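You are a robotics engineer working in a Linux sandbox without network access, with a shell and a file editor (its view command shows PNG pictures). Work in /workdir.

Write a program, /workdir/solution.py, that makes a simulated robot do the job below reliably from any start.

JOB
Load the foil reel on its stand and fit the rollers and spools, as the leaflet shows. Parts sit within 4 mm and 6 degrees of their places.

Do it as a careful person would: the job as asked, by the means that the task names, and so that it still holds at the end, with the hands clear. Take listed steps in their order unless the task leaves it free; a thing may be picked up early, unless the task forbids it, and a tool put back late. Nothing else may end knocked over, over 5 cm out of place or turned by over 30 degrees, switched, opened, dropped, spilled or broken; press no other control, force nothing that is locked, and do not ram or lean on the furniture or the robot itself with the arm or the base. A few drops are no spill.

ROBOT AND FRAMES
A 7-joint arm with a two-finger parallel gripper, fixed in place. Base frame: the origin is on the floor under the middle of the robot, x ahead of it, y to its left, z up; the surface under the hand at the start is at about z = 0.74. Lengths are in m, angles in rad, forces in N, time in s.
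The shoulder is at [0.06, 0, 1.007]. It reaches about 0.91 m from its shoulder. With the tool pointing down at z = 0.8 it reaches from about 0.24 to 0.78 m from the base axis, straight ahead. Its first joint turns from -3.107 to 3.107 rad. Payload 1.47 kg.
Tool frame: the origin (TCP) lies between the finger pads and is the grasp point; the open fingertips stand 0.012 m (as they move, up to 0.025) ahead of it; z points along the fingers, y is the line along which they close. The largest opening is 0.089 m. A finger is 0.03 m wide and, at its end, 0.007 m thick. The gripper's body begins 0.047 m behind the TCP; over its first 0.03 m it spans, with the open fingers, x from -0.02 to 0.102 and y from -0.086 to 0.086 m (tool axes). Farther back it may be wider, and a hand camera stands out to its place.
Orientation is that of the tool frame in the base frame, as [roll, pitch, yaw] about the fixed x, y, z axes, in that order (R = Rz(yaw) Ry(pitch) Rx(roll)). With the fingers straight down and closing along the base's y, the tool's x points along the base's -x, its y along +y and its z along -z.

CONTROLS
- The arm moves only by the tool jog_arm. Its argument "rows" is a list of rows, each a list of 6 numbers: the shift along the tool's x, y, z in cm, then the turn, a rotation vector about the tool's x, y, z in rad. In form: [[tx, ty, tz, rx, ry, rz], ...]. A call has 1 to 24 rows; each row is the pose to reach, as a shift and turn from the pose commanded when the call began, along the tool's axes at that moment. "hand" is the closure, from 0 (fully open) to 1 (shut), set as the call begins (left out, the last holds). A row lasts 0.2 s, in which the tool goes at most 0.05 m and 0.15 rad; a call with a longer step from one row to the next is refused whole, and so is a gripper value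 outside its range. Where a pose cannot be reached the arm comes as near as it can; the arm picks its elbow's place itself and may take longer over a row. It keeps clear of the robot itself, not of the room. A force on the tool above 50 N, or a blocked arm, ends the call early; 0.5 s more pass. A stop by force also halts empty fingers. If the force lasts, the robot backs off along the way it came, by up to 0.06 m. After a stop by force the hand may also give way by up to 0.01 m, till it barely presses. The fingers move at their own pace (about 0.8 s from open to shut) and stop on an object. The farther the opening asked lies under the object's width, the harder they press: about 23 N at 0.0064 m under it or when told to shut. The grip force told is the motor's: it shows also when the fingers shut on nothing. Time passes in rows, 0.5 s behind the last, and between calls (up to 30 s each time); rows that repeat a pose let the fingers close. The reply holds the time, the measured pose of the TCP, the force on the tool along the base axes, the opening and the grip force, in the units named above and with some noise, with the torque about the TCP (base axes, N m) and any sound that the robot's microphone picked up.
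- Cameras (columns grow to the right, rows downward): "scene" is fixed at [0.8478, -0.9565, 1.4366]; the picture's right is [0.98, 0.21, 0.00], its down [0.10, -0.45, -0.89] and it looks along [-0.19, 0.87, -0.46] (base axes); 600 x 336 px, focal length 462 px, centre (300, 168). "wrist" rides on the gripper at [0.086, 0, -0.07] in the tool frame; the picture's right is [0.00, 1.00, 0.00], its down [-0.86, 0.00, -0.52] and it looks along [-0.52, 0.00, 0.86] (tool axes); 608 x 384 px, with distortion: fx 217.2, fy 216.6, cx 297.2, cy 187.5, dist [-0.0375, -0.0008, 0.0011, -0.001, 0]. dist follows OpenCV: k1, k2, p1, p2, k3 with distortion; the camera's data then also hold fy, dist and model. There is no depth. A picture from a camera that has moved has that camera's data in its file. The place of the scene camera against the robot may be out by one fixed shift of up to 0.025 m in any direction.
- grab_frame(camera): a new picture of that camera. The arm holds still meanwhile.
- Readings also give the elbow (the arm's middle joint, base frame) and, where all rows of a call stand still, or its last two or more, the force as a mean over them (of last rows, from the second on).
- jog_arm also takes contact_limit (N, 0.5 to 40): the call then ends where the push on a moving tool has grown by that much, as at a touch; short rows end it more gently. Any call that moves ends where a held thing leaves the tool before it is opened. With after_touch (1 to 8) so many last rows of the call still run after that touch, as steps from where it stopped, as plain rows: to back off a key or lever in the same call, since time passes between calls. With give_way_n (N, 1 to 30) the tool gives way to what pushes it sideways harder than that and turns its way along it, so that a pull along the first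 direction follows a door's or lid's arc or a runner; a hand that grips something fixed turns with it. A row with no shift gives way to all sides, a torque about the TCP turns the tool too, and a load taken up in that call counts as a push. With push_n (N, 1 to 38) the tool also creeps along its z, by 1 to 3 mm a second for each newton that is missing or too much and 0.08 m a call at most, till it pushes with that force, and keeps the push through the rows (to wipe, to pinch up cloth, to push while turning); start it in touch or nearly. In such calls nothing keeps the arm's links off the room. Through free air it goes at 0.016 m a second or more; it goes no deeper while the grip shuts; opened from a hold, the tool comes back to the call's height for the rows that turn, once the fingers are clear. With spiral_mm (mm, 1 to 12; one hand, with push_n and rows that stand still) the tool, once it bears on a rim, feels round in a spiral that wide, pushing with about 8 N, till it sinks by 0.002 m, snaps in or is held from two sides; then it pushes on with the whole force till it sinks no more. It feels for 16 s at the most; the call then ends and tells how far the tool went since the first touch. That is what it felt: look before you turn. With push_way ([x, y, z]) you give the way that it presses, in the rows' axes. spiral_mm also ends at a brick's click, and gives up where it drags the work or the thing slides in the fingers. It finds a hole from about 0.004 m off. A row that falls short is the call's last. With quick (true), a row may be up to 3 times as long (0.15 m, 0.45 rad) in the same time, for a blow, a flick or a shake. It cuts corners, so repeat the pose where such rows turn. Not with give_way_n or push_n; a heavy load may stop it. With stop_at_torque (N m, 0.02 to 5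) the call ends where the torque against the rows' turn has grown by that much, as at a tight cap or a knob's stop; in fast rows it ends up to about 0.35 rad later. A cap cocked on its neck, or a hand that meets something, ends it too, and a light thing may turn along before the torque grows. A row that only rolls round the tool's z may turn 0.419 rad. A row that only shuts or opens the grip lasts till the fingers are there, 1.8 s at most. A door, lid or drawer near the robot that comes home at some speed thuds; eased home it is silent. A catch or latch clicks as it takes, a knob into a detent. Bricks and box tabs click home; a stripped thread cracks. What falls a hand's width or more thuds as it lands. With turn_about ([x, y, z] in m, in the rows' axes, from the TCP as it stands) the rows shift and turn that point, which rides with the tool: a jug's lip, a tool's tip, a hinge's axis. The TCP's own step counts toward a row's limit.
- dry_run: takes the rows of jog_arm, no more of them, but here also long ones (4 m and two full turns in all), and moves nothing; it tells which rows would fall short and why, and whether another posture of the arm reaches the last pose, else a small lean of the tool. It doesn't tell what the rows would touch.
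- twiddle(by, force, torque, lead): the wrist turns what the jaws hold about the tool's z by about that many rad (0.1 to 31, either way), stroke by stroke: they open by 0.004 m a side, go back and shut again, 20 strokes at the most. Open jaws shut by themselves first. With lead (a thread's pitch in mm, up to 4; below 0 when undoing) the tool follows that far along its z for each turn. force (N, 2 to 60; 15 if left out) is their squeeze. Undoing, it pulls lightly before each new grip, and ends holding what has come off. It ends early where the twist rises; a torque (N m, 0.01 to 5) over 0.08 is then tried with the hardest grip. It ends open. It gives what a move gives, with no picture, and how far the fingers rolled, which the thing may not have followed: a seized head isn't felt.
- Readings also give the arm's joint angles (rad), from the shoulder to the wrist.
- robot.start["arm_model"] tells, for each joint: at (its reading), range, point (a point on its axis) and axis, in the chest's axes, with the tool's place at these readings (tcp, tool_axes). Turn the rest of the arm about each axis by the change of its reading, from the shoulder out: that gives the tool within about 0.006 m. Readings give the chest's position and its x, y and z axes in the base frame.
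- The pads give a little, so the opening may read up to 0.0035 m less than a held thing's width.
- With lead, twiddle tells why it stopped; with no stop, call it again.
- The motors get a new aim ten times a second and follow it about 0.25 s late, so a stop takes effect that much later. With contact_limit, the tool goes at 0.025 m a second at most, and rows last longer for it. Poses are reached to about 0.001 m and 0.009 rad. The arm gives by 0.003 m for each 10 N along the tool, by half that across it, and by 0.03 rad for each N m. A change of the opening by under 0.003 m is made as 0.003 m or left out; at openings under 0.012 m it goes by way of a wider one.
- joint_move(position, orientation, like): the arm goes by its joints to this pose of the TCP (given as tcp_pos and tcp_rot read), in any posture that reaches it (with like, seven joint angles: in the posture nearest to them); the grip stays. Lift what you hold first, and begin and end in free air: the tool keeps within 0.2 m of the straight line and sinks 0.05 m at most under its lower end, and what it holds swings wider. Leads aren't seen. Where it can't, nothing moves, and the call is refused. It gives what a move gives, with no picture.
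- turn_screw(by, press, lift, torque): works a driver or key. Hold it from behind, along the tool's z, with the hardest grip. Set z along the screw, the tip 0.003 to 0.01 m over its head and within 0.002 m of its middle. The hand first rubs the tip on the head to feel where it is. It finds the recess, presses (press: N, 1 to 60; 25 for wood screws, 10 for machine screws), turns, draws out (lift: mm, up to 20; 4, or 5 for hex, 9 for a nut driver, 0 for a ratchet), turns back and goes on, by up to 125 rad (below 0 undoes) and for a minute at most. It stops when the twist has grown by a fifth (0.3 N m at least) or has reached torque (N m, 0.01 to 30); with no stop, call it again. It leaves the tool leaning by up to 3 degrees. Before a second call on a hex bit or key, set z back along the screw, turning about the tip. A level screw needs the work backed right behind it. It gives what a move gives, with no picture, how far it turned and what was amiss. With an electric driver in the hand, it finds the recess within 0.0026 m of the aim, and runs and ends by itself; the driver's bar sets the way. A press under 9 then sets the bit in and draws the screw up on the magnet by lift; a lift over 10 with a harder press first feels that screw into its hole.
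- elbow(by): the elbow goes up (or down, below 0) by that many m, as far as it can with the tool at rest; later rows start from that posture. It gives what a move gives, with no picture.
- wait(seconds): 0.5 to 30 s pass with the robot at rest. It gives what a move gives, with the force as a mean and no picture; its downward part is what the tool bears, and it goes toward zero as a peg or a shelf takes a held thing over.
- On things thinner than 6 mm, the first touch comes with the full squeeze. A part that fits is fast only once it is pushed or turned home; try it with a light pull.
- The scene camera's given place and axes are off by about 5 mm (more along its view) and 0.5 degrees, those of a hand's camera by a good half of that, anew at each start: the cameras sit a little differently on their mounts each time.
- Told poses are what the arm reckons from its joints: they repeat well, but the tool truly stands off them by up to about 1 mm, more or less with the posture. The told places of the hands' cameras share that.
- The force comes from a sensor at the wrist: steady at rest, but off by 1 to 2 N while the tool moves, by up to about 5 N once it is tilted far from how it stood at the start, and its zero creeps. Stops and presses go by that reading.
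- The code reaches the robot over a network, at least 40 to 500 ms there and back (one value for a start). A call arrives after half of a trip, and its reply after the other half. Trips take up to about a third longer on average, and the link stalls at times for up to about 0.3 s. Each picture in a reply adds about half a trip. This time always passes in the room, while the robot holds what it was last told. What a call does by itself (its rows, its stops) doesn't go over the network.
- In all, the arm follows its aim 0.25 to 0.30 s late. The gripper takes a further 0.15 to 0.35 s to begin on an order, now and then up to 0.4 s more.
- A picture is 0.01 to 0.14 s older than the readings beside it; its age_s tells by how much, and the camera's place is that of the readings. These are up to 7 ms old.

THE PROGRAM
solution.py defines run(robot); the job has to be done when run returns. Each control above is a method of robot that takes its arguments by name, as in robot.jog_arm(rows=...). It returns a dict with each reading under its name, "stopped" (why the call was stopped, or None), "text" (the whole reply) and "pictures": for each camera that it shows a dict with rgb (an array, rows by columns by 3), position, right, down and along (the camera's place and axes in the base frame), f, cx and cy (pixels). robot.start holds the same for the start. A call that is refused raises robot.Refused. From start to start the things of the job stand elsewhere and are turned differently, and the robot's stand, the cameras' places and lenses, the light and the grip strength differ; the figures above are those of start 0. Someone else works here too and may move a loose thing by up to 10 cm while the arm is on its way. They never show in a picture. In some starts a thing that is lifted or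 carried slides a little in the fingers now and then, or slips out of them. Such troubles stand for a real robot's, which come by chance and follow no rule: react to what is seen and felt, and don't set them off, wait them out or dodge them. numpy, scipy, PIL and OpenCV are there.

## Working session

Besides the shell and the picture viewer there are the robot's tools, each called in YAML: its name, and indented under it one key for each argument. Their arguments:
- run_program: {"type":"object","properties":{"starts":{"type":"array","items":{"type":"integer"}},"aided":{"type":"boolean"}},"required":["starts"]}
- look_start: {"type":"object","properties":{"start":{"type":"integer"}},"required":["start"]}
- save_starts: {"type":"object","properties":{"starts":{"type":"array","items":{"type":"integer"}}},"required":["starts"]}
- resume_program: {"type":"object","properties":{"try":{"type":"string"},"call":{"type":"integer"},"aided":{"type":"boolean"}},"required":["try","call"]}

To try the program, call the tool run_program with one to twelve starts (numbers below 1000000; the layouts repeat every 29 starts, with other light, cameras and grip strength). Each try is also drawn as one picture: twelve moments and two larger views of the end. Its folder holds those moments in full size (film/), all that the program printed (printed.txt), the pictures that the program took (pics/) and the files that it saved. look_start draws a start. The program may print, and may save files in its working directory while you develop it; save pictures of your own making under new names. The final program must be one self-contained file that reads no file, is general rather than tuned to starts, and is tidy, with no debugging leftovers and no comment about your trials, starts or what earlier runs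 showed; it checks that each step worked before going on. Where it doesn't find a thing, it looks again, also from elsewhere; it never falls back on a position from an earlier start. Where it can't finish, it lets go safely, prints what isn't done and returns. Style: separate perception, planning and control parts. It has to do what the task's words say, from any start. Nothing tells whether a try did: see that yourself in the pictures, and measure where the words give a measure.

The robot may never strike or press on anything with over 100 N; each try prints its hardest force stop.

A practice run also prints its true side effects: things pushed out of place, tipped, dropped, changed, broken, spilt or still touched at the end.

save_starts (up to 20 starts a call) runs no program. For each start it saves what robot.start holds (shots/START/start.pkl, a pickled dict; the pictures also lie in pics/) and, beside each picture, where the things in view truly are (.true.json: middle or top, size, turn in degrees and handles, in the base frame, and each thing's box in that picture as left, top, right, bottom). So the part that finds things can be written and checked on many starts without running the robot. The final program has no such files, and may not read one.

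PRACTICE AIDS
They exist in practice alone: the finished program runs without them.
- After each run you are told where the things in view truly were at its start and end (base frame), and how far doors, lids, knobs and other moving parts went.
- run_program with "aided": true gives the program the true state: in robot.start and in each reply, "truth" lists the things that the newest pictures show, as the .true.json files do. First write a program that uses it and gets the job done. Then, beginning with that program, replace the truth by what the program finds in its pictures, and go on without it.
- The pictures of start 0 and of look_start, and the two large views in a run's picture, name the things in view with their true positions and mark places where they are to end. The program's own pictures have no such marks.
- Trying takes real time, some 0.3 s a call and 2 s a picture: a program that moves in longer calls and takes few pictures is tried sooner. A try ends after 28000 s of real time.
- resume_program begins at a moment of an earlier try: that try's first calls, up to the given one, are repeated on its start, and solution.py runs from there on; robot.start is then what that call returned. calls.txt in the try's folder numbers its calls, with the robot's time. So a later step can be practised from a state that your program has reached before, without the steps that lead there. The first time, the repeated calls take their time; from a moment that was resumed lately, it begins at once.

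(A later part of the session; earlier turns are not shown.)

```bash
cd /workdir; sed -n 1,300p src/c_perception.py
```

```text
# =============================================================================
# Perception
# =============================================================================

GAMMA = 1.7
BOARD_TINT = np.array([0.07, -0.25, 4.85])
SURE, PLAIN = 0.42, 0.7  # the share of a fit's edges that must show for it to be believed, and for no other to be sought

# Tints are (log red/green, log blue/green, log green) less those of the board: (usual value, spread).
TINTS = {"board": ((0, 0, 0), (0.08, 0.08, 0.6)), "stand": ((-0.44, 0.29, -0.5), (0.13, 0.13, 0.9)),
         CORK: ((0.33, -0.42, -0.5), (0.08, 0.16, 0.7)), CONE: ((0.95, 0.0, -0.8), (0.25, 0.3, 1.2)),
         REEL: ((0.24, -0.62, -0.75), (0.045, 0.08, 0.6)), COLLAR: ((0.2, -1.15, -0.5), (0.15, 0.35, 1.0)),
         PIN: ((0.14, -1.1, -0.1), (0.12, 0.35, 0.5)), ROLLER: ((-0.09, 0.18, -1.2), (0.045, 0.06, 0.5)),
         SPOOL: ((-0.04, 0.12, 0.2), (0.07, 0.05, 0.35))}
SHEEN = {REEL: np.array([0.1, -0.27, 0])}  # how far the tint of a glossy face deepens or pales with the angle of view


def misfit(tints, name):
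    """How far the tints lie from the named one, as a sum of squares in units of its spreads."""
    usual, spread = TINTS[name]
    off = (tints - usual) / spread
    if name in SHEEN:
        sheen = SHEEN[name] / spread
        off = off - np.clip(off @ sheen / (sheen @ sheen), -1, 1)[..., None] * sheen
    return np.sum(off ** 2, -1)


class View:
    """A picture with its camera; for the wrist camera also the hand that shows in it."""

    def __init__(self, picture, tool=None, opening=MAX_OPENING):
        rgb = picture["rgb"].astype(np.float32)
        self.light = cv2.GaussianBlur((rgb / 255) ** GAMMA, (0, 0), 0.6)
        self.tint = np.log(cv2.GaussianBlur(rgb, (0, 0), 0.8) + 2) @ np.float32([[1, 0, 0], [-1, -1, 1], [0, 1, 0]])
        self.size = np.array(rgb.shape[1::-1])
        left, _, right = np.linalg.svd(np.column_stack([picture["right"], picture["down"], picture["along"]]))
        self.told = pose(left @ right, 1000 * np.array(picture["position"]))
        self.focal = np.array([picture["f"], picture.get("fy", picture["f"])])
        self.centre = np.array([picture["cx"], picture["cy"]]) - 0.5
        self.lens = np.array(picture.get("dist", np.zeros(5)), float)
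        self.told_tool = tool
        self.hand = [] if tool is None else finger_solids(opening) + [HOUSING]
        self.camera, self.tool, self.board = self.told, tool, np.eye(4)

    def place(self, board, mount):
        """Takes the board to stand at this pose, and the camera to sit off its told place by mount."""
        self.board = board
        self.camera = invert(board) @ self.told @ mount
        self.tool = None if self.told_tool is None else invert(board) @ self.told_tool

    @property
    def eye(self):
        return self.camera[:3, 3]

    def project(self, points):
        local = (points - self.eye) @ self.camera[:3, :3]
        x, y = (local[..., k] / np.maximum(local[..., 2], 0.5) for k in (0, 1))
        k1, k2, p1, p2, k3 = self.lens
        r2 = np.minimum(x * x + y * y, 6)
        gain = 1 + r2 * (k1 + r2 * (k2 + r2 * k3))
        xy = np.clip(x * y, -3, 3)
        bent = np.stack([x * gain + 2 * p1 * xy + p2 * (r2 + 2 * np.minimum(x * x, 6)),
                         y * gain + 2 * p2 * xy + p1 * (r2 + 2 * np.minimum(y * y, 6))], -1)
        return np.clip(bent * self.focal + self.centre, -3000, 3000)

    def inside(self, pixels, margin=4):
        return np.all((pixels > margin) & (pixels < self.size - 1 - margin), -1)

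    def ground(self, pixels, height):
        """Where the pixels' rays meet the level plane at that height."""
        flat = cv2.undistortPoints(((np.reshape(pixels, (-1, 1, 2)) - self.centre) / self.focal), np.eye(3), self.lens)
        rays = np.column_stack([flat[:, 0], np.ones(len(flat))]) @ self.camera[:3, :3].T
        return self.eye + rays * (height - self.eye[2]) / np.minimum(rays[:, 2:], -1e-3)

    def shows(self, points, hiders, hand_margin=1.5):
        """Which of the points lie in the picture with neither a hider nor the hand in front."""
        clear = self.inside(self.project(points))
        if not clear.any():
            return clear
        middle = points[clear].mean(0)
        span, way = np.linalg.norm(points[clear] - middle, axis=1).max(), middle - self.eye
        for solid in hiders:
            nearest = self.eye + way * np.clip((solid.middle - self.eye) @ way / (way @ way), 0, 1)
            if np.linalg.norm(solid.middle - nearest) < solid.reach + span:
                clear[clear] = ~solid.hides(self.eye, points[clear])
        for solid in self.hand:
            back = invert(self.tool)
            clear[clear] = ~solid.hides(apply(back, self.eye), apply(back, points[clear]), -hand_margin)
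        return clear

    def outline(self, solids, hiders, hand_margin=1.5):
        """Points and tangents on the visible edges of the solids, a few pixels apart."""
        pieces = [solid.edges(self.eye, max(np.linalg.norm(solid.middle - self.eye) / 90, solid.reach / 40))
                  for solid in solids]
        points, tangents = (np.vstack(column) for column in zip(*pieces))
        clear = np.abs(np.sum(tangents * unit(points - self.eye), 1)) < 0.97
        clear[clear] = self.shows(points[clear], hiders, hand_margin)
        return points[clear], tangents[clear]

    def scan(self, points, tangents, reach):
        """For each edge point: how far its image moves across the edge per mm of shift,
        and how steeply the picture changes at every half pixel across the edge, out to the reach."""
        pixels = self.project(points)
        slopes = np.stack([self.project(points + 0.01 * axis) - pixels for axis in np.eye(3)], -1) / 0.01
        along = unit(np.einsum("nij,nj->ni", slopes, tangents))
        across = along[:, ::-1] * [1, -1]
        lines = (pixels[:, None] + np.arange(-reach - 1, reach + 1.01, 0.5)[:, None] * across[:, None]).astype(np.float32)
        profile = sum(cv2.remap(self.light, lines + side * along[:, None].astype(np.float32), None, cv2.INTER_CUBIC,
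                                borderMode=cv2.BORDER_REPLICATE) for side in (-1, 0, 1)) / 3
        level = np.maximum(profile.mean(1, keepdims=True), 1e-3)
        rise = np.linalg.norm((profile[:, 2:] - profile[:, :-2]) * 255 / GAMMA * level ** (1 / GAMMA - 1), axis=2)
        return np.einsum("ni,nij->nj", across, slopes), rise

    def match(self, points, tangents, reach):
        """For each edge point: its slopes, by how many pixels the picture's edge lies off it, and how distinct that is."""
        if not len(points):
            return np.zeros((0, 3)), np.zeros(0), np.zeros(0)
        slopes, rise = self.scan(points, tangents, reach)
        steps = np.arange(-reach, reach + 0.01, 0.5)
        peaks = (rise[:, 1:-1] > rise[:, :-2]) & (rise[:, 1:-1] >= rise[:, 2:])
        appeal = peaks * np.minimum(rise[:, 1:-1], 25) * np.exp(-(steps / reach) ** 2)
        row, best = np.arange(len(points)), appeal.argmax(1)
        before, top, after = (rise[row, best + k] for k in range(3))
        offsets = steps[best] + np.clip(0.25 * (before - after) / np.minimum(before - 2 * top + after, -1e-6), -1, 1)
        return slopes, offsets, np.clip((top - 2) / 8, 0, 1) * (appeal.max(1) > 0) * self.inside(self.project(points), 2)

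    def best_shift(self, points, tangents, shifts, reach):
        """Of the shifts, the one that puts most of the edge points on edges in the picture."""
        if not len(points):
            return np.zeros(3)
        slopes, rise = self.scan(points, tangents, reach)
        ridge = np.clip(rise - ndimage.uniform_filter1d(rise, 13, axis=1), 0, 6)
        cells = np.clip(np.round(2 * (shifts @ slopes.T + reach) + 1), 0, rise.shape[1] - 1).astype(int)
        return shifts[ridge[np.arange(len(points)), cells].sum(1).argmax()]

    def agreement(self, points, tangents, slack=0.7):
        """The share of the edge points that the picture bears out."""
        _, offsets, distinct = self.match(points, tangents, max(2, round(2 * slack)))
        return float(np.sum(distinct * np.exp(-0.5 * (offsets / slack) ** 2)) / (len(points) + 3))

    def cover(self, solids, at=None, margin=0, window=np.s_[0:, 0:], whole=False):
        """The pixels of the window that the solids cover; whole takes in the hollows of their outlines too."""
        mask = np.zeros(self.tint[window].shape[:2], np.uint8)
        for solid in solids:
            for hull in [np.vstack(solid.hulls)] if whole else solid.hulls:
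                hull = hull if at is None else apply(at, hull)
                if np.all((hull - self.eye) @ self.camera[:3, 2] > 1):
                    corners = np.round(8 * (self.project(hull) - [window[1].start, window[0].start]))
                    cv2.fillConvexPoly(mask, cv2.convexHull(corners.astype(np.int32)), 1, shift=3)
        return cv2.dilate(mask, np.ones((2 * margin + 1,) * 2, np.uint8)) > 0

    def likeness(self, name, white=BOARD_TINT):
        """How much each pixel has the named tint, from 0 to 1."""
        return np.exp(-0.5 * misfit(self.tint - white, name)).astype(np.float32)


def twist_rows(points, slopes, pivot):
    """How the edges' images move when the points shift and turn along the pivot frame's axes."""
    return np.hstack([slopes @ pivot[:3, :3], np.cross(points - pivot[:3, 3], slopes) @ pivot[:3, :3]])


def robust_step(rows, offsets, weights, spreads, so_far, reach):
    """The step that best explains the offsets, with outliers played down and the total held to its spreads."""
    step, firmness = np.zeros(len(spreads)), 1 / np.square(spreads)
    for _ in range(5):
        trust = weights / (1 + ((offsets - rows @ step) / max(0.45, reach / 4)) ** 2) ** 2
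        step = np.linalg.solve(rows.T @ (trust[:, None] * rows) + np.diag(firmness),
                               rows.T @ (trust * offsets) - firmness * so_far)
    return step


def spreads_of(shifts, degrees):
    return np.maximum(np.r_[np.broadcast_to(shifts, 3), rad(np.broadcast_to(degrees, 3))], 1e-6)


def fit_part(views, shape, guess, pivot, spreads, hiders, reaches=(5, 3, 2, 1.5), hand_margin=1.5):
    """The pose near the guess at which the edges of shape(pose) fit the views, and how well they then agree."""
    def outlines(at):
        solid = shape(at)
        return [view.outline([solid], hiders + [solid], hand_margin) for view in views]

    moved, at = np.zeros(6), guess
    for reach in reaches:
        seen = outlines(at)
        matches = [view.match(*edges, reach) for view, edges in zip(views, seen)]
        slopes, offsets, distinct = (np.concatenate(column) for column in zip(*matches))
        rows = twist_rows(np.vstack([points for points, _ in seen]), slopes, pivot @ shift(moved[:3]))
        moved += robust_step(rows, offsets, distinct, spreads, moved, reach)
        at = pivot @ nudge(moved) @ invert(pivot) @ guess
    seen = outlines(at)
    counts = [len(points) + 1e-3 for points, _ in seen]
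    return at, float(np.average([view.agreement(*edges) for view, edges in zip(views, seen)], weights=counts))


def wide_reaches(kind):
    """How many pixels off to seek edges, round by round, from a rough guess."""
    return (12, 9, 6, 4, 3, 2, 1.5) if kind.body.reach > 50 else (6, 4, 3, 2, 1.5)


def fit_hanging(kind, view, guess, pivot, hiders):
    """The pose of a part that is held by its wall and may droop any way, from fits round the guess and round the best so far."""
    chance, grip = np.random.default_rng(0), pivot[:3, 3]
    best, most, best_agreement = guess, -np.inf, 0
    for k in range(80):
        start, scatter = (best, 0.5) if k % 2 else (guess, 0.6 + k / 25 if k else 0)
        start = pivot @ nudge(scatter * chance.normal(0, spreads_of((1.5, 1, 2), 3))) @ invert(pivot) @ start
        at, agreement = fit_part([view], kind.solid, start, pivot, spreads_of((3, 1, 3), 4), hiders, wide_reaches(kind), 0)
        merit = agreement - 0.01 * np.linalg.norm(apply(at @ invert(guess), grip) - grip)
        if merit > most:
            best, most, best_agreement = at, merit, agreement
        if k >= 10 and best_agreement > PLAIN - 0.002 * k:
            break
    note("fit_held", loose=best_agreement)
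    return best if best_agreement > SURE + 0.05 else None


def fit_clamped(kind, view, guess, pivot, hiders):
    """The pose of a part that the pads hold squarely, so that it can only slide and turn between them.

    One view tells little about a small part's distance, so that is kept as guessed unless the part has plainly slid.
    """
    def shown(at):
        solid = kind.solid(at)
        return len(view.outline([solid], hiders + [solid], 0)[0]) + 1

    def fit(slide, lean, depth, play, wider):
        start = pivot @ shift(slide) @ turn(rad(lean) * Y) @ invert(pivot) @ guess
        spreads = spreads_of((3, 0.4, depth), (1, play, 1))
        at, agreement = fit_part([view], kind.solid, start, pivot, spreads, hiders, wider + (6, 4, 3, 2, 1.5), 0)
        merit = agreement - 0.003 * np.linalg.norm(slide)
        if kind is SPOOL:  # its rings are easily taken for one another, but then fewer of them are accounted for
            merit *= min(shown(at) / expected, 1) * max(1 - 0.03 * abs(lean), 0.85)
        return merit, at, agreement

    def best_of(slides, leans, depth=3, play=4, wider=()):
        fits = [fit(slide, lean, depth, play, wider) for slide, lean in itertools.product(slides, leans)]
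        return max(fits, key=lambda fit: fit[0])[1:]

    expected = shown(guess)
    leans, play = (range(-9, 10, 3), 0.2) if kind is SPOOL else ([0], 4)
    (kept, firm), (at, agreement) = (best_of([0 * X], leans, depth, play) for depth in (0.1, 3))
    axis, wider = guess[:3, 2] @ pivot[:3, :3], {CONE: (20, 14, 9), CORK: (10,)}.get(kind, ())
    for length, width, enough in ((12, 6, 0.54), (6 * min(kind.half_length // 6 + 2, 6), 12, 0.62)):
        if agreement > enough:
            break
        slides = [along * axis + across * np.cross(axis, Y)
                  for along in np.arange(-length, length + 1, 6) for across in range(-width, width + 1, 6)]
        at, agreement = best_of(slides, range(-24, 25, 12), wider=wider)
    slide = np.abs((invert(pivot) @ at @ invert(guess) @ pivot)[:3, 3])
    note("fit_held", firm=firm, loose=agreement, slide=slide)
    if slide[0] < 2.5 and slide[2] < 4.5 and firm > max(SURE - 0.1, agreement - 0.15):
        return kept
    return at if agreement > SURE else None


def level_pivot(at):
    """A frame in the middle of a resting part with z up and x along the part."""
    return frame(at[:3, 3], Z, at[:3, 2])


def support_height(kind, at):
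    """The height of the flat top under the lowest points of a part."""
    points = apply(at, kind.cloud)
    foot = points[points[:, 2] < points[:, 2].min() + 0.7].mean(0) * [1, 1, 0]
    return PLATE_Z if STAND[0].distance(foot + Z) < 0 else 0.0 if BOARD.distance(foot - Z) < 0 else TABLE_Z


def at_rest(kind, at):
    """The nearest pose in which a part would lie still on the flat top under it."""
    axis = at[:3, 2] * (-1 if kind.reversible and at[2, 2] < 0 else 1)
    tilt, height = min(kind.rests, key=lambda rest: abs(rad(rest[0]) - angle_between(axis, Z)))
    rest = shift(*at[:2, 3], height) @ turn(np.arctan2(axis[1], axis[0]) * Z) @ turn(rad(tilt) * Y)
    return shift(support_height(kind, rest) * Z) @ rest


def board_template():
    """Points that tell the board's pose by their tints: (tint, points, weight)."""
    def grid(xs, ys, z):
        return np.array([(x, y, z) for x in xs for y in ys], float)

    rim = [grid((-150, 112), range(-100, 130, 30), 0), grid(range(-120, 90, 30), (-128, 150), 0)]
    cones = [apply(part.cradle, grid((-20, 0, 20), (-20, 0, 20), 0)) for part in job_parts() if part.kind is CONE]
    edges = [grid(range(-420, 440, 60), (-y, y), z) for y, z in ((160, 0), (195, TABLE_Z))]
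    return [("stand", np.vstack([grid(range(-120, 90, 25), range(-100, 130, 25), PLATE_Z),
                                 grid([-122], (60, 80, 100), 70), grid([-122], (65, 95), 105)]), 2.0),
            ("stand", np.vstack(rim), -1.0), (CONE, np.vstack(cones), 0.7),
            (ROLLER, grid(range(-370, -280, 20), (-54, -119), 11), 0.3),
            ("board", edges[0], 0.7), ("board", edges[1], -0.7)]


def guess_boards(view):
    """Likely poses of the board in the base frame, from the tints in one view: (score, pose), best first."""
    view.place(np.eye(4), np.eye(4))
    template = board_template()
    free = ~view.cover(view.hand, view.tool, 2)
    maps = {name: cv2.GaussianBlur(np.sqrt(view.likeness(name)) * free, (0, 0), 1.5) for name, _, _ in template}

    def best_of(places, middle, shifts, turns):
```

```bash
cd /workdir; sed -n 300,600p src/c_perception.py
```

```text
    def best_of(places, middle, shifts, turns):
        poses = np.array([shift(middle + (dx, dy, 0)) @ turn(rad(yaw) * Z) @ places
                          for dx in shifts for dy in shifts for yaw in turns])
        scores = 0
        for name, points, weight in template:
            pixels = view.project(points @ poses[:, :3, :3].transpose(0, 2, 1) + poses[:, None, :3, 3])
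            u, v = np.moveaxis(np.clip(np.round(pixels), 0, view.size - 1).astype(int), -1, 0)
            scores = scores + weight * np.mean((maps[name][v, u] - 0.3) * view.inside(pixels, 0) * free[v, u], 1)
        return scores.max(), poses[scores.argmax()]

    count, _, stats, centres = cv2.connectedComponentsWithStats((maps["stand"] > 0.55).astype(np.uint8))
    guesses = []
    for blob in sorted(range(1, count), key=lambda k: -stats[k, cv2.CC_STAT_AREA])[:3]:
        middle = view.ground(centres[blob], BOARD_LEVEL + 30)[0] - 30 * Z
        score, board = best_of(np.eye(4), middle, range(-75, 76, 25), range(0, 360, 8))
        for size in (8, 3):
            score, board = best_of(pose(board[:3, :3]), board[:3, 3], size * np.arange(-3, 4), size / 5 * np.arange(-3, 4))
        guesses.append((score, board))
    return sorted(guesses, key=lambda guess: -guess[0])


class Scene:
    """What is known of the board, the camera's mount and the parts, and how views add to it."""

    def __init__(self):
        self.board, self.mount = np.eye(4), np.eye(4)
        self.white = BOARD_TINT
        self.parts = job_parts()
        self.refuted = []  # spots where a close look did not show what was expected

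    def solids(self, without=None):
        known = [part.solid() for part in self.parts if part.pose is not None and part is not without]
        return STAND + HOLDERS + CRADLES + known

    def align(self, views, board_spreads, mount_spreads, stages, held=(), astray=0):
        """Fits the stand's edges in the views: by the board's pose, the mount and an error of each view.

        Each stage gives the reach of the search for edges in pixels, and the spread of a view's error in mm;
        astray is how many mm the stand may at first show off its place.
        """
        moved = np.zeros((len(views) + 2, 6))
        board, mount = self.board, self.mount

        def outline(k):
            self.board, self.mount = board @ nudge(moved[0]), mount @ nudge(moved[1])
            camera = views[k].told @ self.mount
            views[k].place(camera @ nudge(-moved[k + 2]) @ invert(camera) @ self.board, self.mount)
            hiders = self.solids() + [kind.solid(views[k].tool @ hold) for kind, hold in held]
            return views[k].outline(STAND + HOLDERS + [BOARD_RIM], hiders)

        for k, view in enumerate(views if astray else ()):
            shifts = astray * np.array(list(itertools.product(*[np.linspace(-1, 1, count) for count in (29, 29, 5)])))
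            edges, axes = outline(k), view.camera[:3, :3]
            moved[k + 2, :3] = -view.best_shift(*edges, shifts * [1, 1, 0.6] @ axes.T, 2 * astray) @ axes
        for reach, slack in stages:
            blocks = []
            for k, view in enumerate(views):
                points, tangents = outline(k)
                slopes, offsets, distinct = view.match(points, tangents, reach)
                rows = np.zeros((len(points),) + moved.shape)
                rows[:, 0] = twist_rows(points, slopes, np.eye(4))
                rows[:, 1] = rows[:, k + 2] = -twist_rows(points, slopes, view.camera)
                doubt = np.where(points[:, 2] < -1, 0.2, 1)  # the board's rim is bevelled
                blocks.append((rows.reshape(len(points), moved.size), offsets, distinct * doubt))
            rows, offsets, weights = (np.concatenate(column) for column in zip(*blocks))
            spreads = np.concatenate([board_spreads, mount_spreads] + [spreads_of(slack, 0.1 + slack / 30)] * len(views))
            moved += robust_step(rows, offsets, weights, spreads, moved.ravel(), reach).reshape(-1, 6)
        return [view.agreement(*outline(k)) for k, view in enumerate(views)]

    def find_board(self, view):
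        """Finds the board in a view from above; tells whether the stand's edges bear it out."""
        stages = [(reach, 0) for reach in (9, 7, 5, 4, 3, 2, 2)]
        for _, self.board in guess_boards(view):
            if self.align([view], spreads_of(20, (0.3, 0.3, 3)), spreads_of(0, 0), stages)[0] > 0.5:
                return True
        return False

    def calibrate(self, views):
        """Finds the camera's mount, the board's pose and the board's tint; tells whether the views agree on them."""
        stages = [(4, 4), (4, 3), (3, 2), (3, 1), (2, 0.5), (2, 0.5), (1.5, 0.5)]
        for astray in (20, 10, 10, 14):
            agreements = self.align(views, spreads_of(10, (0.15, 0.15, 2)), spreads_of(4, 0.5), stages, astray=astray)
            if astray < 20 and min(agreements) > 0.6:
                break
        spots = np.array([(x, y, 0.1) for x in range(-420, 421, 20) for y in range(-160, 161, 20)])
        pixels = [np.round(view.project(spots[view.shows(spots, self.solids(), 6)])).astype(int) for view in views]
        self.white = np.median(np.vstack([view.tint[p[:, 1], p[:, 0]] for view, p in zip(views, pixels)]), 0)
        return np.mean(agreements) > 0.5

    def register(self, view, held=()):
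        """Settles where a new view was taken from, as far as the stand shows in it."""
        self.align([view], spreads_of(0, 0), spreads_of(0, 0), [(3, 0.5), (2, 0.5), (1.5, 0.5)], held)
        return view

    def in_sight(self, part, at, view):
        """The share of the part's edges, of those that it does not hide itself, that the view would show."""
        solid = part.kind.solid(at)
        points, _ = solid.edges(view.eye, 3)
        return view.shows(points[~solid.hides(view.eye, points)], self.solids(part)).mean()

    def tinted(self, part, at, views):
        """How much of the part's tint the views show where they should; a half where they cannot tell."""
        points, hiders = apply(at, part.kind.skin), self.solids(part) + [part.kind.solid(at)]
        matches = []
        for view in views:
            pixels = np.unique(np.round(view.project(points[view.shows(points, hiders)])).astype(int), axis=0)
            matches.extend(misfit(view.tint[pixels[:, 1], pixels[:, 0]] - self.white, part.kind) < 5)
        doubt = 60 if part.kind is REEL else 2
        return (np.sum(matches) + doubt / 2) / (len(matches) + doubt)

    def fit(self, part, guess, views, spreads, reaches=(5, 3, 2, 1.5)):
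        """The pose near the guess that fits the views best, and how well they agree with it."""
        def fit_from(start):
            return fit_part(views, part.kind.image, start, level_pivot(start), spreads, self.solids(part) + [BOARD], reaches)

        at, agreement = fit_from(guess)
        if part.kind is PIN and agreement < PLAIN and self.tinted(part, at, views) > 0.3:
            head = shift(apply(at, PIN.tinted.middle))  # either edge of its thin shank may be taken for the other
            others = [fit_from(head @ turn(rad(degrees) * Z) @ invert(head) @ guess) for degrees in (-6, 6)]
            at, agreement = max(others + [(at, agreement)], key=lambda fit: fit[1])
        return at, agreement + (0.1 * self.tinted(part, at, views) if part.kind is PIN else 0)

    def check(self, part, guess, views, spreads, least=SURE):
        """The part's pose near the guess if the views bear it out, else None."""
        views = [view for view in views if self.in_sight(part, guess, view) > 0.3]
        if views:
            at, agreement = self.fit(part, guess, views, spreads)
            plain = PLAIN - (0.2 if part.seated else 0.08)  # its neighbours on the stand hide much of its tint
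            tinted = self.tinted(part, at, views)  # where its edges are faint, its tint has to speak for it
            if agreement > plain or (tinted > 0.15 and agreement > least - 0.2 * max(tinted - 0.3, 0)):
                return at
        return None

    def close_check(self, part, view, others):
        """The part's pose unless the close view shows that it is not there, refined by the other views."""
        if self.in_sight(part, part.pose, view) <= 0.3:
            return part.pose
        at = self.check(part, part.pose, [view], spreads_of((4, 4, 0.4), (0.5, 2, 6)))
        if at is None:
            if part.kind is not PIN or self.tinted(part, part.pose, [view]) < 0.3:
                self.refuted.append(part.pose[:3, 3])
            return None
        both = self.check(part, at, others + [view], spreads_of((2, 2, 0.6), 2)) if others else None
        return at if both is None else both

    def on_its_way(self, part, views):
        """The part's pose if the views show it anywhere on the run to its seat, else None."""
        found, most = None, PLAIN - 0.12
        for before in np.arange(0, part.run - 10, 5):
            guess = shift(-before * part.way) @ part.seat
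            seen = [view for view in views if self.in_sight(part, guess, view) > 0.3]
            if seen and self.tinted(part, guess, seen) > 0.25:
                at, agreement = self.fit(part, guess, seen, spreads_of(3, 4), wide_reaches(part.kind))
                if agreement > most:
                    found, most = at, agreement
        return found

    def blobs(self, part, view):
        """Patches of the part's tint that no known thing accounts for, those of the likeliest size first."""
        mask = view.likeness(part.kind, self.white) > 0.2
        known = [solid for solid in self.solids(part) if solid.corners[:, 2].max() > PLATE_Z]
        if part.kind is REEL:  # it is tall enough to stand in front of most things, and only brass and cork look like it
            known = [other.solid() for other in self.parts if other.kind in (CORK, COLLAR) and other.pose is not None]
        mask &= ~view.cover(view.hand, view.tool, 3) & ~view.cover(known, margin=1)
        mask = cv2.morphologyEx(mask.astype(np.uint8), cv2.MORPH_OPEN, np.ones((2, 2), np.uint8))
        mask = cv2.morphologyEx(mask, cv2.MORPH_CLOSE, np.ones((5, 5), np.uint8))
        count, labels, stats, centres = cv2.connectedComponentsWithStats(mask)
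        found = []
        for k in range(1, count):
            spot = view.ground(centres[k], part.kind.radius)[0]
            usual = (1.4 * part.kind.tinted.reach * view.focal[0] / np.linalg.norm(spot - view.eye)) ** 2
            size = stats[k, cv2.CC_STAT_AREA] / usual
            if 0.07 < size < 6 and on_free_table(spot):
                found.append((abs(np.log(size)), labels == k))
        return [blob for _, blob in sorted(found, key=lambda entry: entry[0])[:4]]

    def guesses(self, part, view, blob):
        """The likeliest ways in which the part could lie to make that patch: flat on a top, then propped up."""
        kind, found = part.kind, []
        rows, columns = np.nonzero(blob)
        hull = cv2.fillConvexPoly(blob.astype(np.uint8), cv2.convexHull(np.column_stack([columns, rows])), 1) > 0
        margin = int(np.sqrt(len(rows))) + 5
        window = np.s_[max(rows.min() - margin, 0):rows.max() + margin, max(columns.min() - margin, 0):columns.max() + margin]
        middle = view.ground([columns.mean(), rows.mean()], kind.radius)[0]
        hiders = [solid for solid in self.solids(part) if solid.corners[:, 2].max() > kind.radius
                  and np.linalg.norm(solid.middle - view.eye) < np.linalg.norm(middle - view.eye)]
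        hidden = ~blob & (view.cover(view.hand, view.tool, 3) | view.cover(hiders, margin=1))
        open_to_view = ~hidden[window]
        patch = hull[window] & open_to_view
        centre = np.argwhere(patch).mean(0)[::-1] + [window[1].start, window[0].start]
        for at, resting in kind.attitudes:
            at, aim = at.copy(), centre
            height, offset = -apply(at, kind.cloud)[:, 2].min(), at[:3, :3] @ kind.tinted.middle
            floor = support_height(kind, shift(view.ground(aim, height + offset[2])[0] - offset) @ at)
            for _ in range(2):
                at[:3, 3] = view.ground(aim, floor + height + offset[2])[0] - offset
                cover = view.cover([kind.tinted], at, window=window, whole=True) & open_to_view
                if cover.any():
                    aim = aim + centre - np.argwhere(cover).mean(0)[::-1] - [window[1].start, window[0].start]
            solid = kind.image(at)
            points, tangents = solid.edges(view.eye, max(1.5, kind.radius / 8))
            u, v = np.clip(view.project(points), 0, view.size - 1).astype(int).T
            clear = ~solid.hides(view.eye, points) & ~hidden[v, u]
            found.append((np.count_nonzero(cover & patch) / np.count_nonzero(cover | patch)
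                          + view.agreement(points[clear], tangents[clear], 1.5), resting, at))
        found.sort(key=lambda guess: -guess[0])
        return [at for _, resting, at in found if resting][:4] + [at for _, resting, at in found if not resting][:3]

    def gaps(self, part, at):
        """How far the part stands off each thing round it, or (below zero) cuts into it, nearest first."""
        points = apply(at, part.kind.cloud)
        near = [solid for solid in self.solids(part) + [BOARD, TABLE]
                if np.linalg.norm(solid.middle - at[:3, 3]) < solid.reach + part.kind.body.reach + 30]
        gaps = [np.min(solid.distance(points)) for solid in near]
        return sorted(max(gap, 0) if solid in CRADLES else gap for solid, gap in zip(near, gaps)) + [np.inf]

    def settle(self, part, at, views):
        """The better of two fits near a pose, lying still on a flat top or propped between two things, and its merit."""
        at, agreement = self.fit(part, at, views, spreads_of(4, 10), wide_reaches(part.kind))
        nearest, second = self.gaps(part, at)[:2]
        fits = [(at, agreement - min(0.05 + 0.03 * max(abs(nearest) - 2, 0) + 0.02 * max(second - 3, 0), 0.25))]
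        rest = at_rest(part.kind, at)
        if abs(rest[2, 3] - at[2, 3]) < 9 and abs(rest[:3, 2] @ at[:3, 2]) > np.cos(rad(20)):
            sight = at[:3, 3] - views[0].eye
            rest[:2, 3] += sight[:2] * (rest[2, 3] - at[2, 3]) / min(sight[2], -30)
            rest, agreement = self.fit(part, rest, views, spreads_of((4, 4, 0), (0, 0, 6)))
            fits.append((rest, agreement - 0.05 * max(abs(self.gaps(part, rest)[0]) - 1.5, 0)))
        return max(fits, key=lambda fit: fit[1])

    def measure(self, part, views):
        """The part's pose near where it is thought to be, if the views bear it out; it takes two to tell its height."""
        views = [view for view in views if self.in_sight(part, part.pose, view) > 0.3]
        at = self.settle(part, part.pose, views)[0] if len(views) > 1 and not part.engaged else part.pose
        return self.check(part, at, views, spreads_of((4, 4, 0.3), (0.5, 1, 6)))

    def search(self, part, views):
        """The part's pose, wherever it shows in the views; None if it does not."""
        best, most = None, SURE + (0.18 if part.kind is REEL else 0.05)  # crinkled foil shows edges everywhere
        hiders, reaches = self.solids(part) + [BOARD], wide_reaches(part.kind)
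        for view in views:
            for blob in self.blobs(part, view):
                for guess in self.guesses(part, view, blob):
                    ray = frame(guess[:3, 3], guess[:3, 3] - view.eye)
                    at, agreement = fit_part([view], part.kind.image, guess, ray, spreads_of((8, 8, 3), 10), hiders, reaches)
                    if agreement < SURE - 0.15:
                        continue
                    seen = [other for other in views if other is view or self.in_sight(part, at, other) > 0.4]
                    at, merit = self.settle(part, at, seen)
                    merit += 0.03 * len(seen) - 0.15 * sum(np.linalg.norm(at[:3, 3] - spot) < 15 for spot in self.refuted)
                    if merit > most and self.tinted(part, at, [view]) > (0.45 if part.kind is REEL else 0.3):
                        best, most = at, merit
                    if most > PLAIN + 0.08 * (part.kind is PIN):
                        return best
            if most > PLAIN:
                break
        return best

    def update(self, views, but=None):
        """Notes which loose parts the views miss in their places, and seeks the missing ones."""
        for part in self.parts:
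            if part is but or part.pose is None or part.seated:
                continue
            good = [view for view in views if self.in_sight(part, part.pose, view) > 0.7
                    and np.linalg.norm(view.eye - part.pose[:3, 3]) < 200 + 3 * part.kind.body.reach]
            if good and self.check(part, part.pose, good, spreads_of(3, 3), 0.3) is None:
                part.lose(part.pose)
        self.seek_missing(views)

    def seek_missing(self, views):
        for part in self.parts:
            if part.pose is None and part.lost_at is not None and np.linalg.norm((part.lost_at - part.seat[:3, 3])[:2]) < part.run + 20:
                part.pose = self.on_its_way(part, views)
            if part.pose is None:
                part.pose = self.search(part, views)

    def fit_held(self, part, hold, view):
        """The part's pose in the hand, near the supposed one; None if the view does not bear it out."""
        guess, closing = view.tool @ hold, view.tool[:3, 1]
        along = np.clip(apply(invert(hold), [0, 0, 10])[2], -part.kind.half_length, part.kind.half_length)
        grip = apply(view.tool, [0, 0, 15]) if part.kind is REEL else apply(guess, along * Z)
        across = np.cross(closing, guess[:3, 3] - view.eye)
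        pivot = frame(grip, np.cross(across, closing), across)  # y from pad to pad, z about along the line of sight
        at = (fit_hanging if part.kind is REEL else fit_clamped)(part.kind, view, guess, pivot, self.solids(part))
        return None if at is None else invert(view.tool) @ at
```

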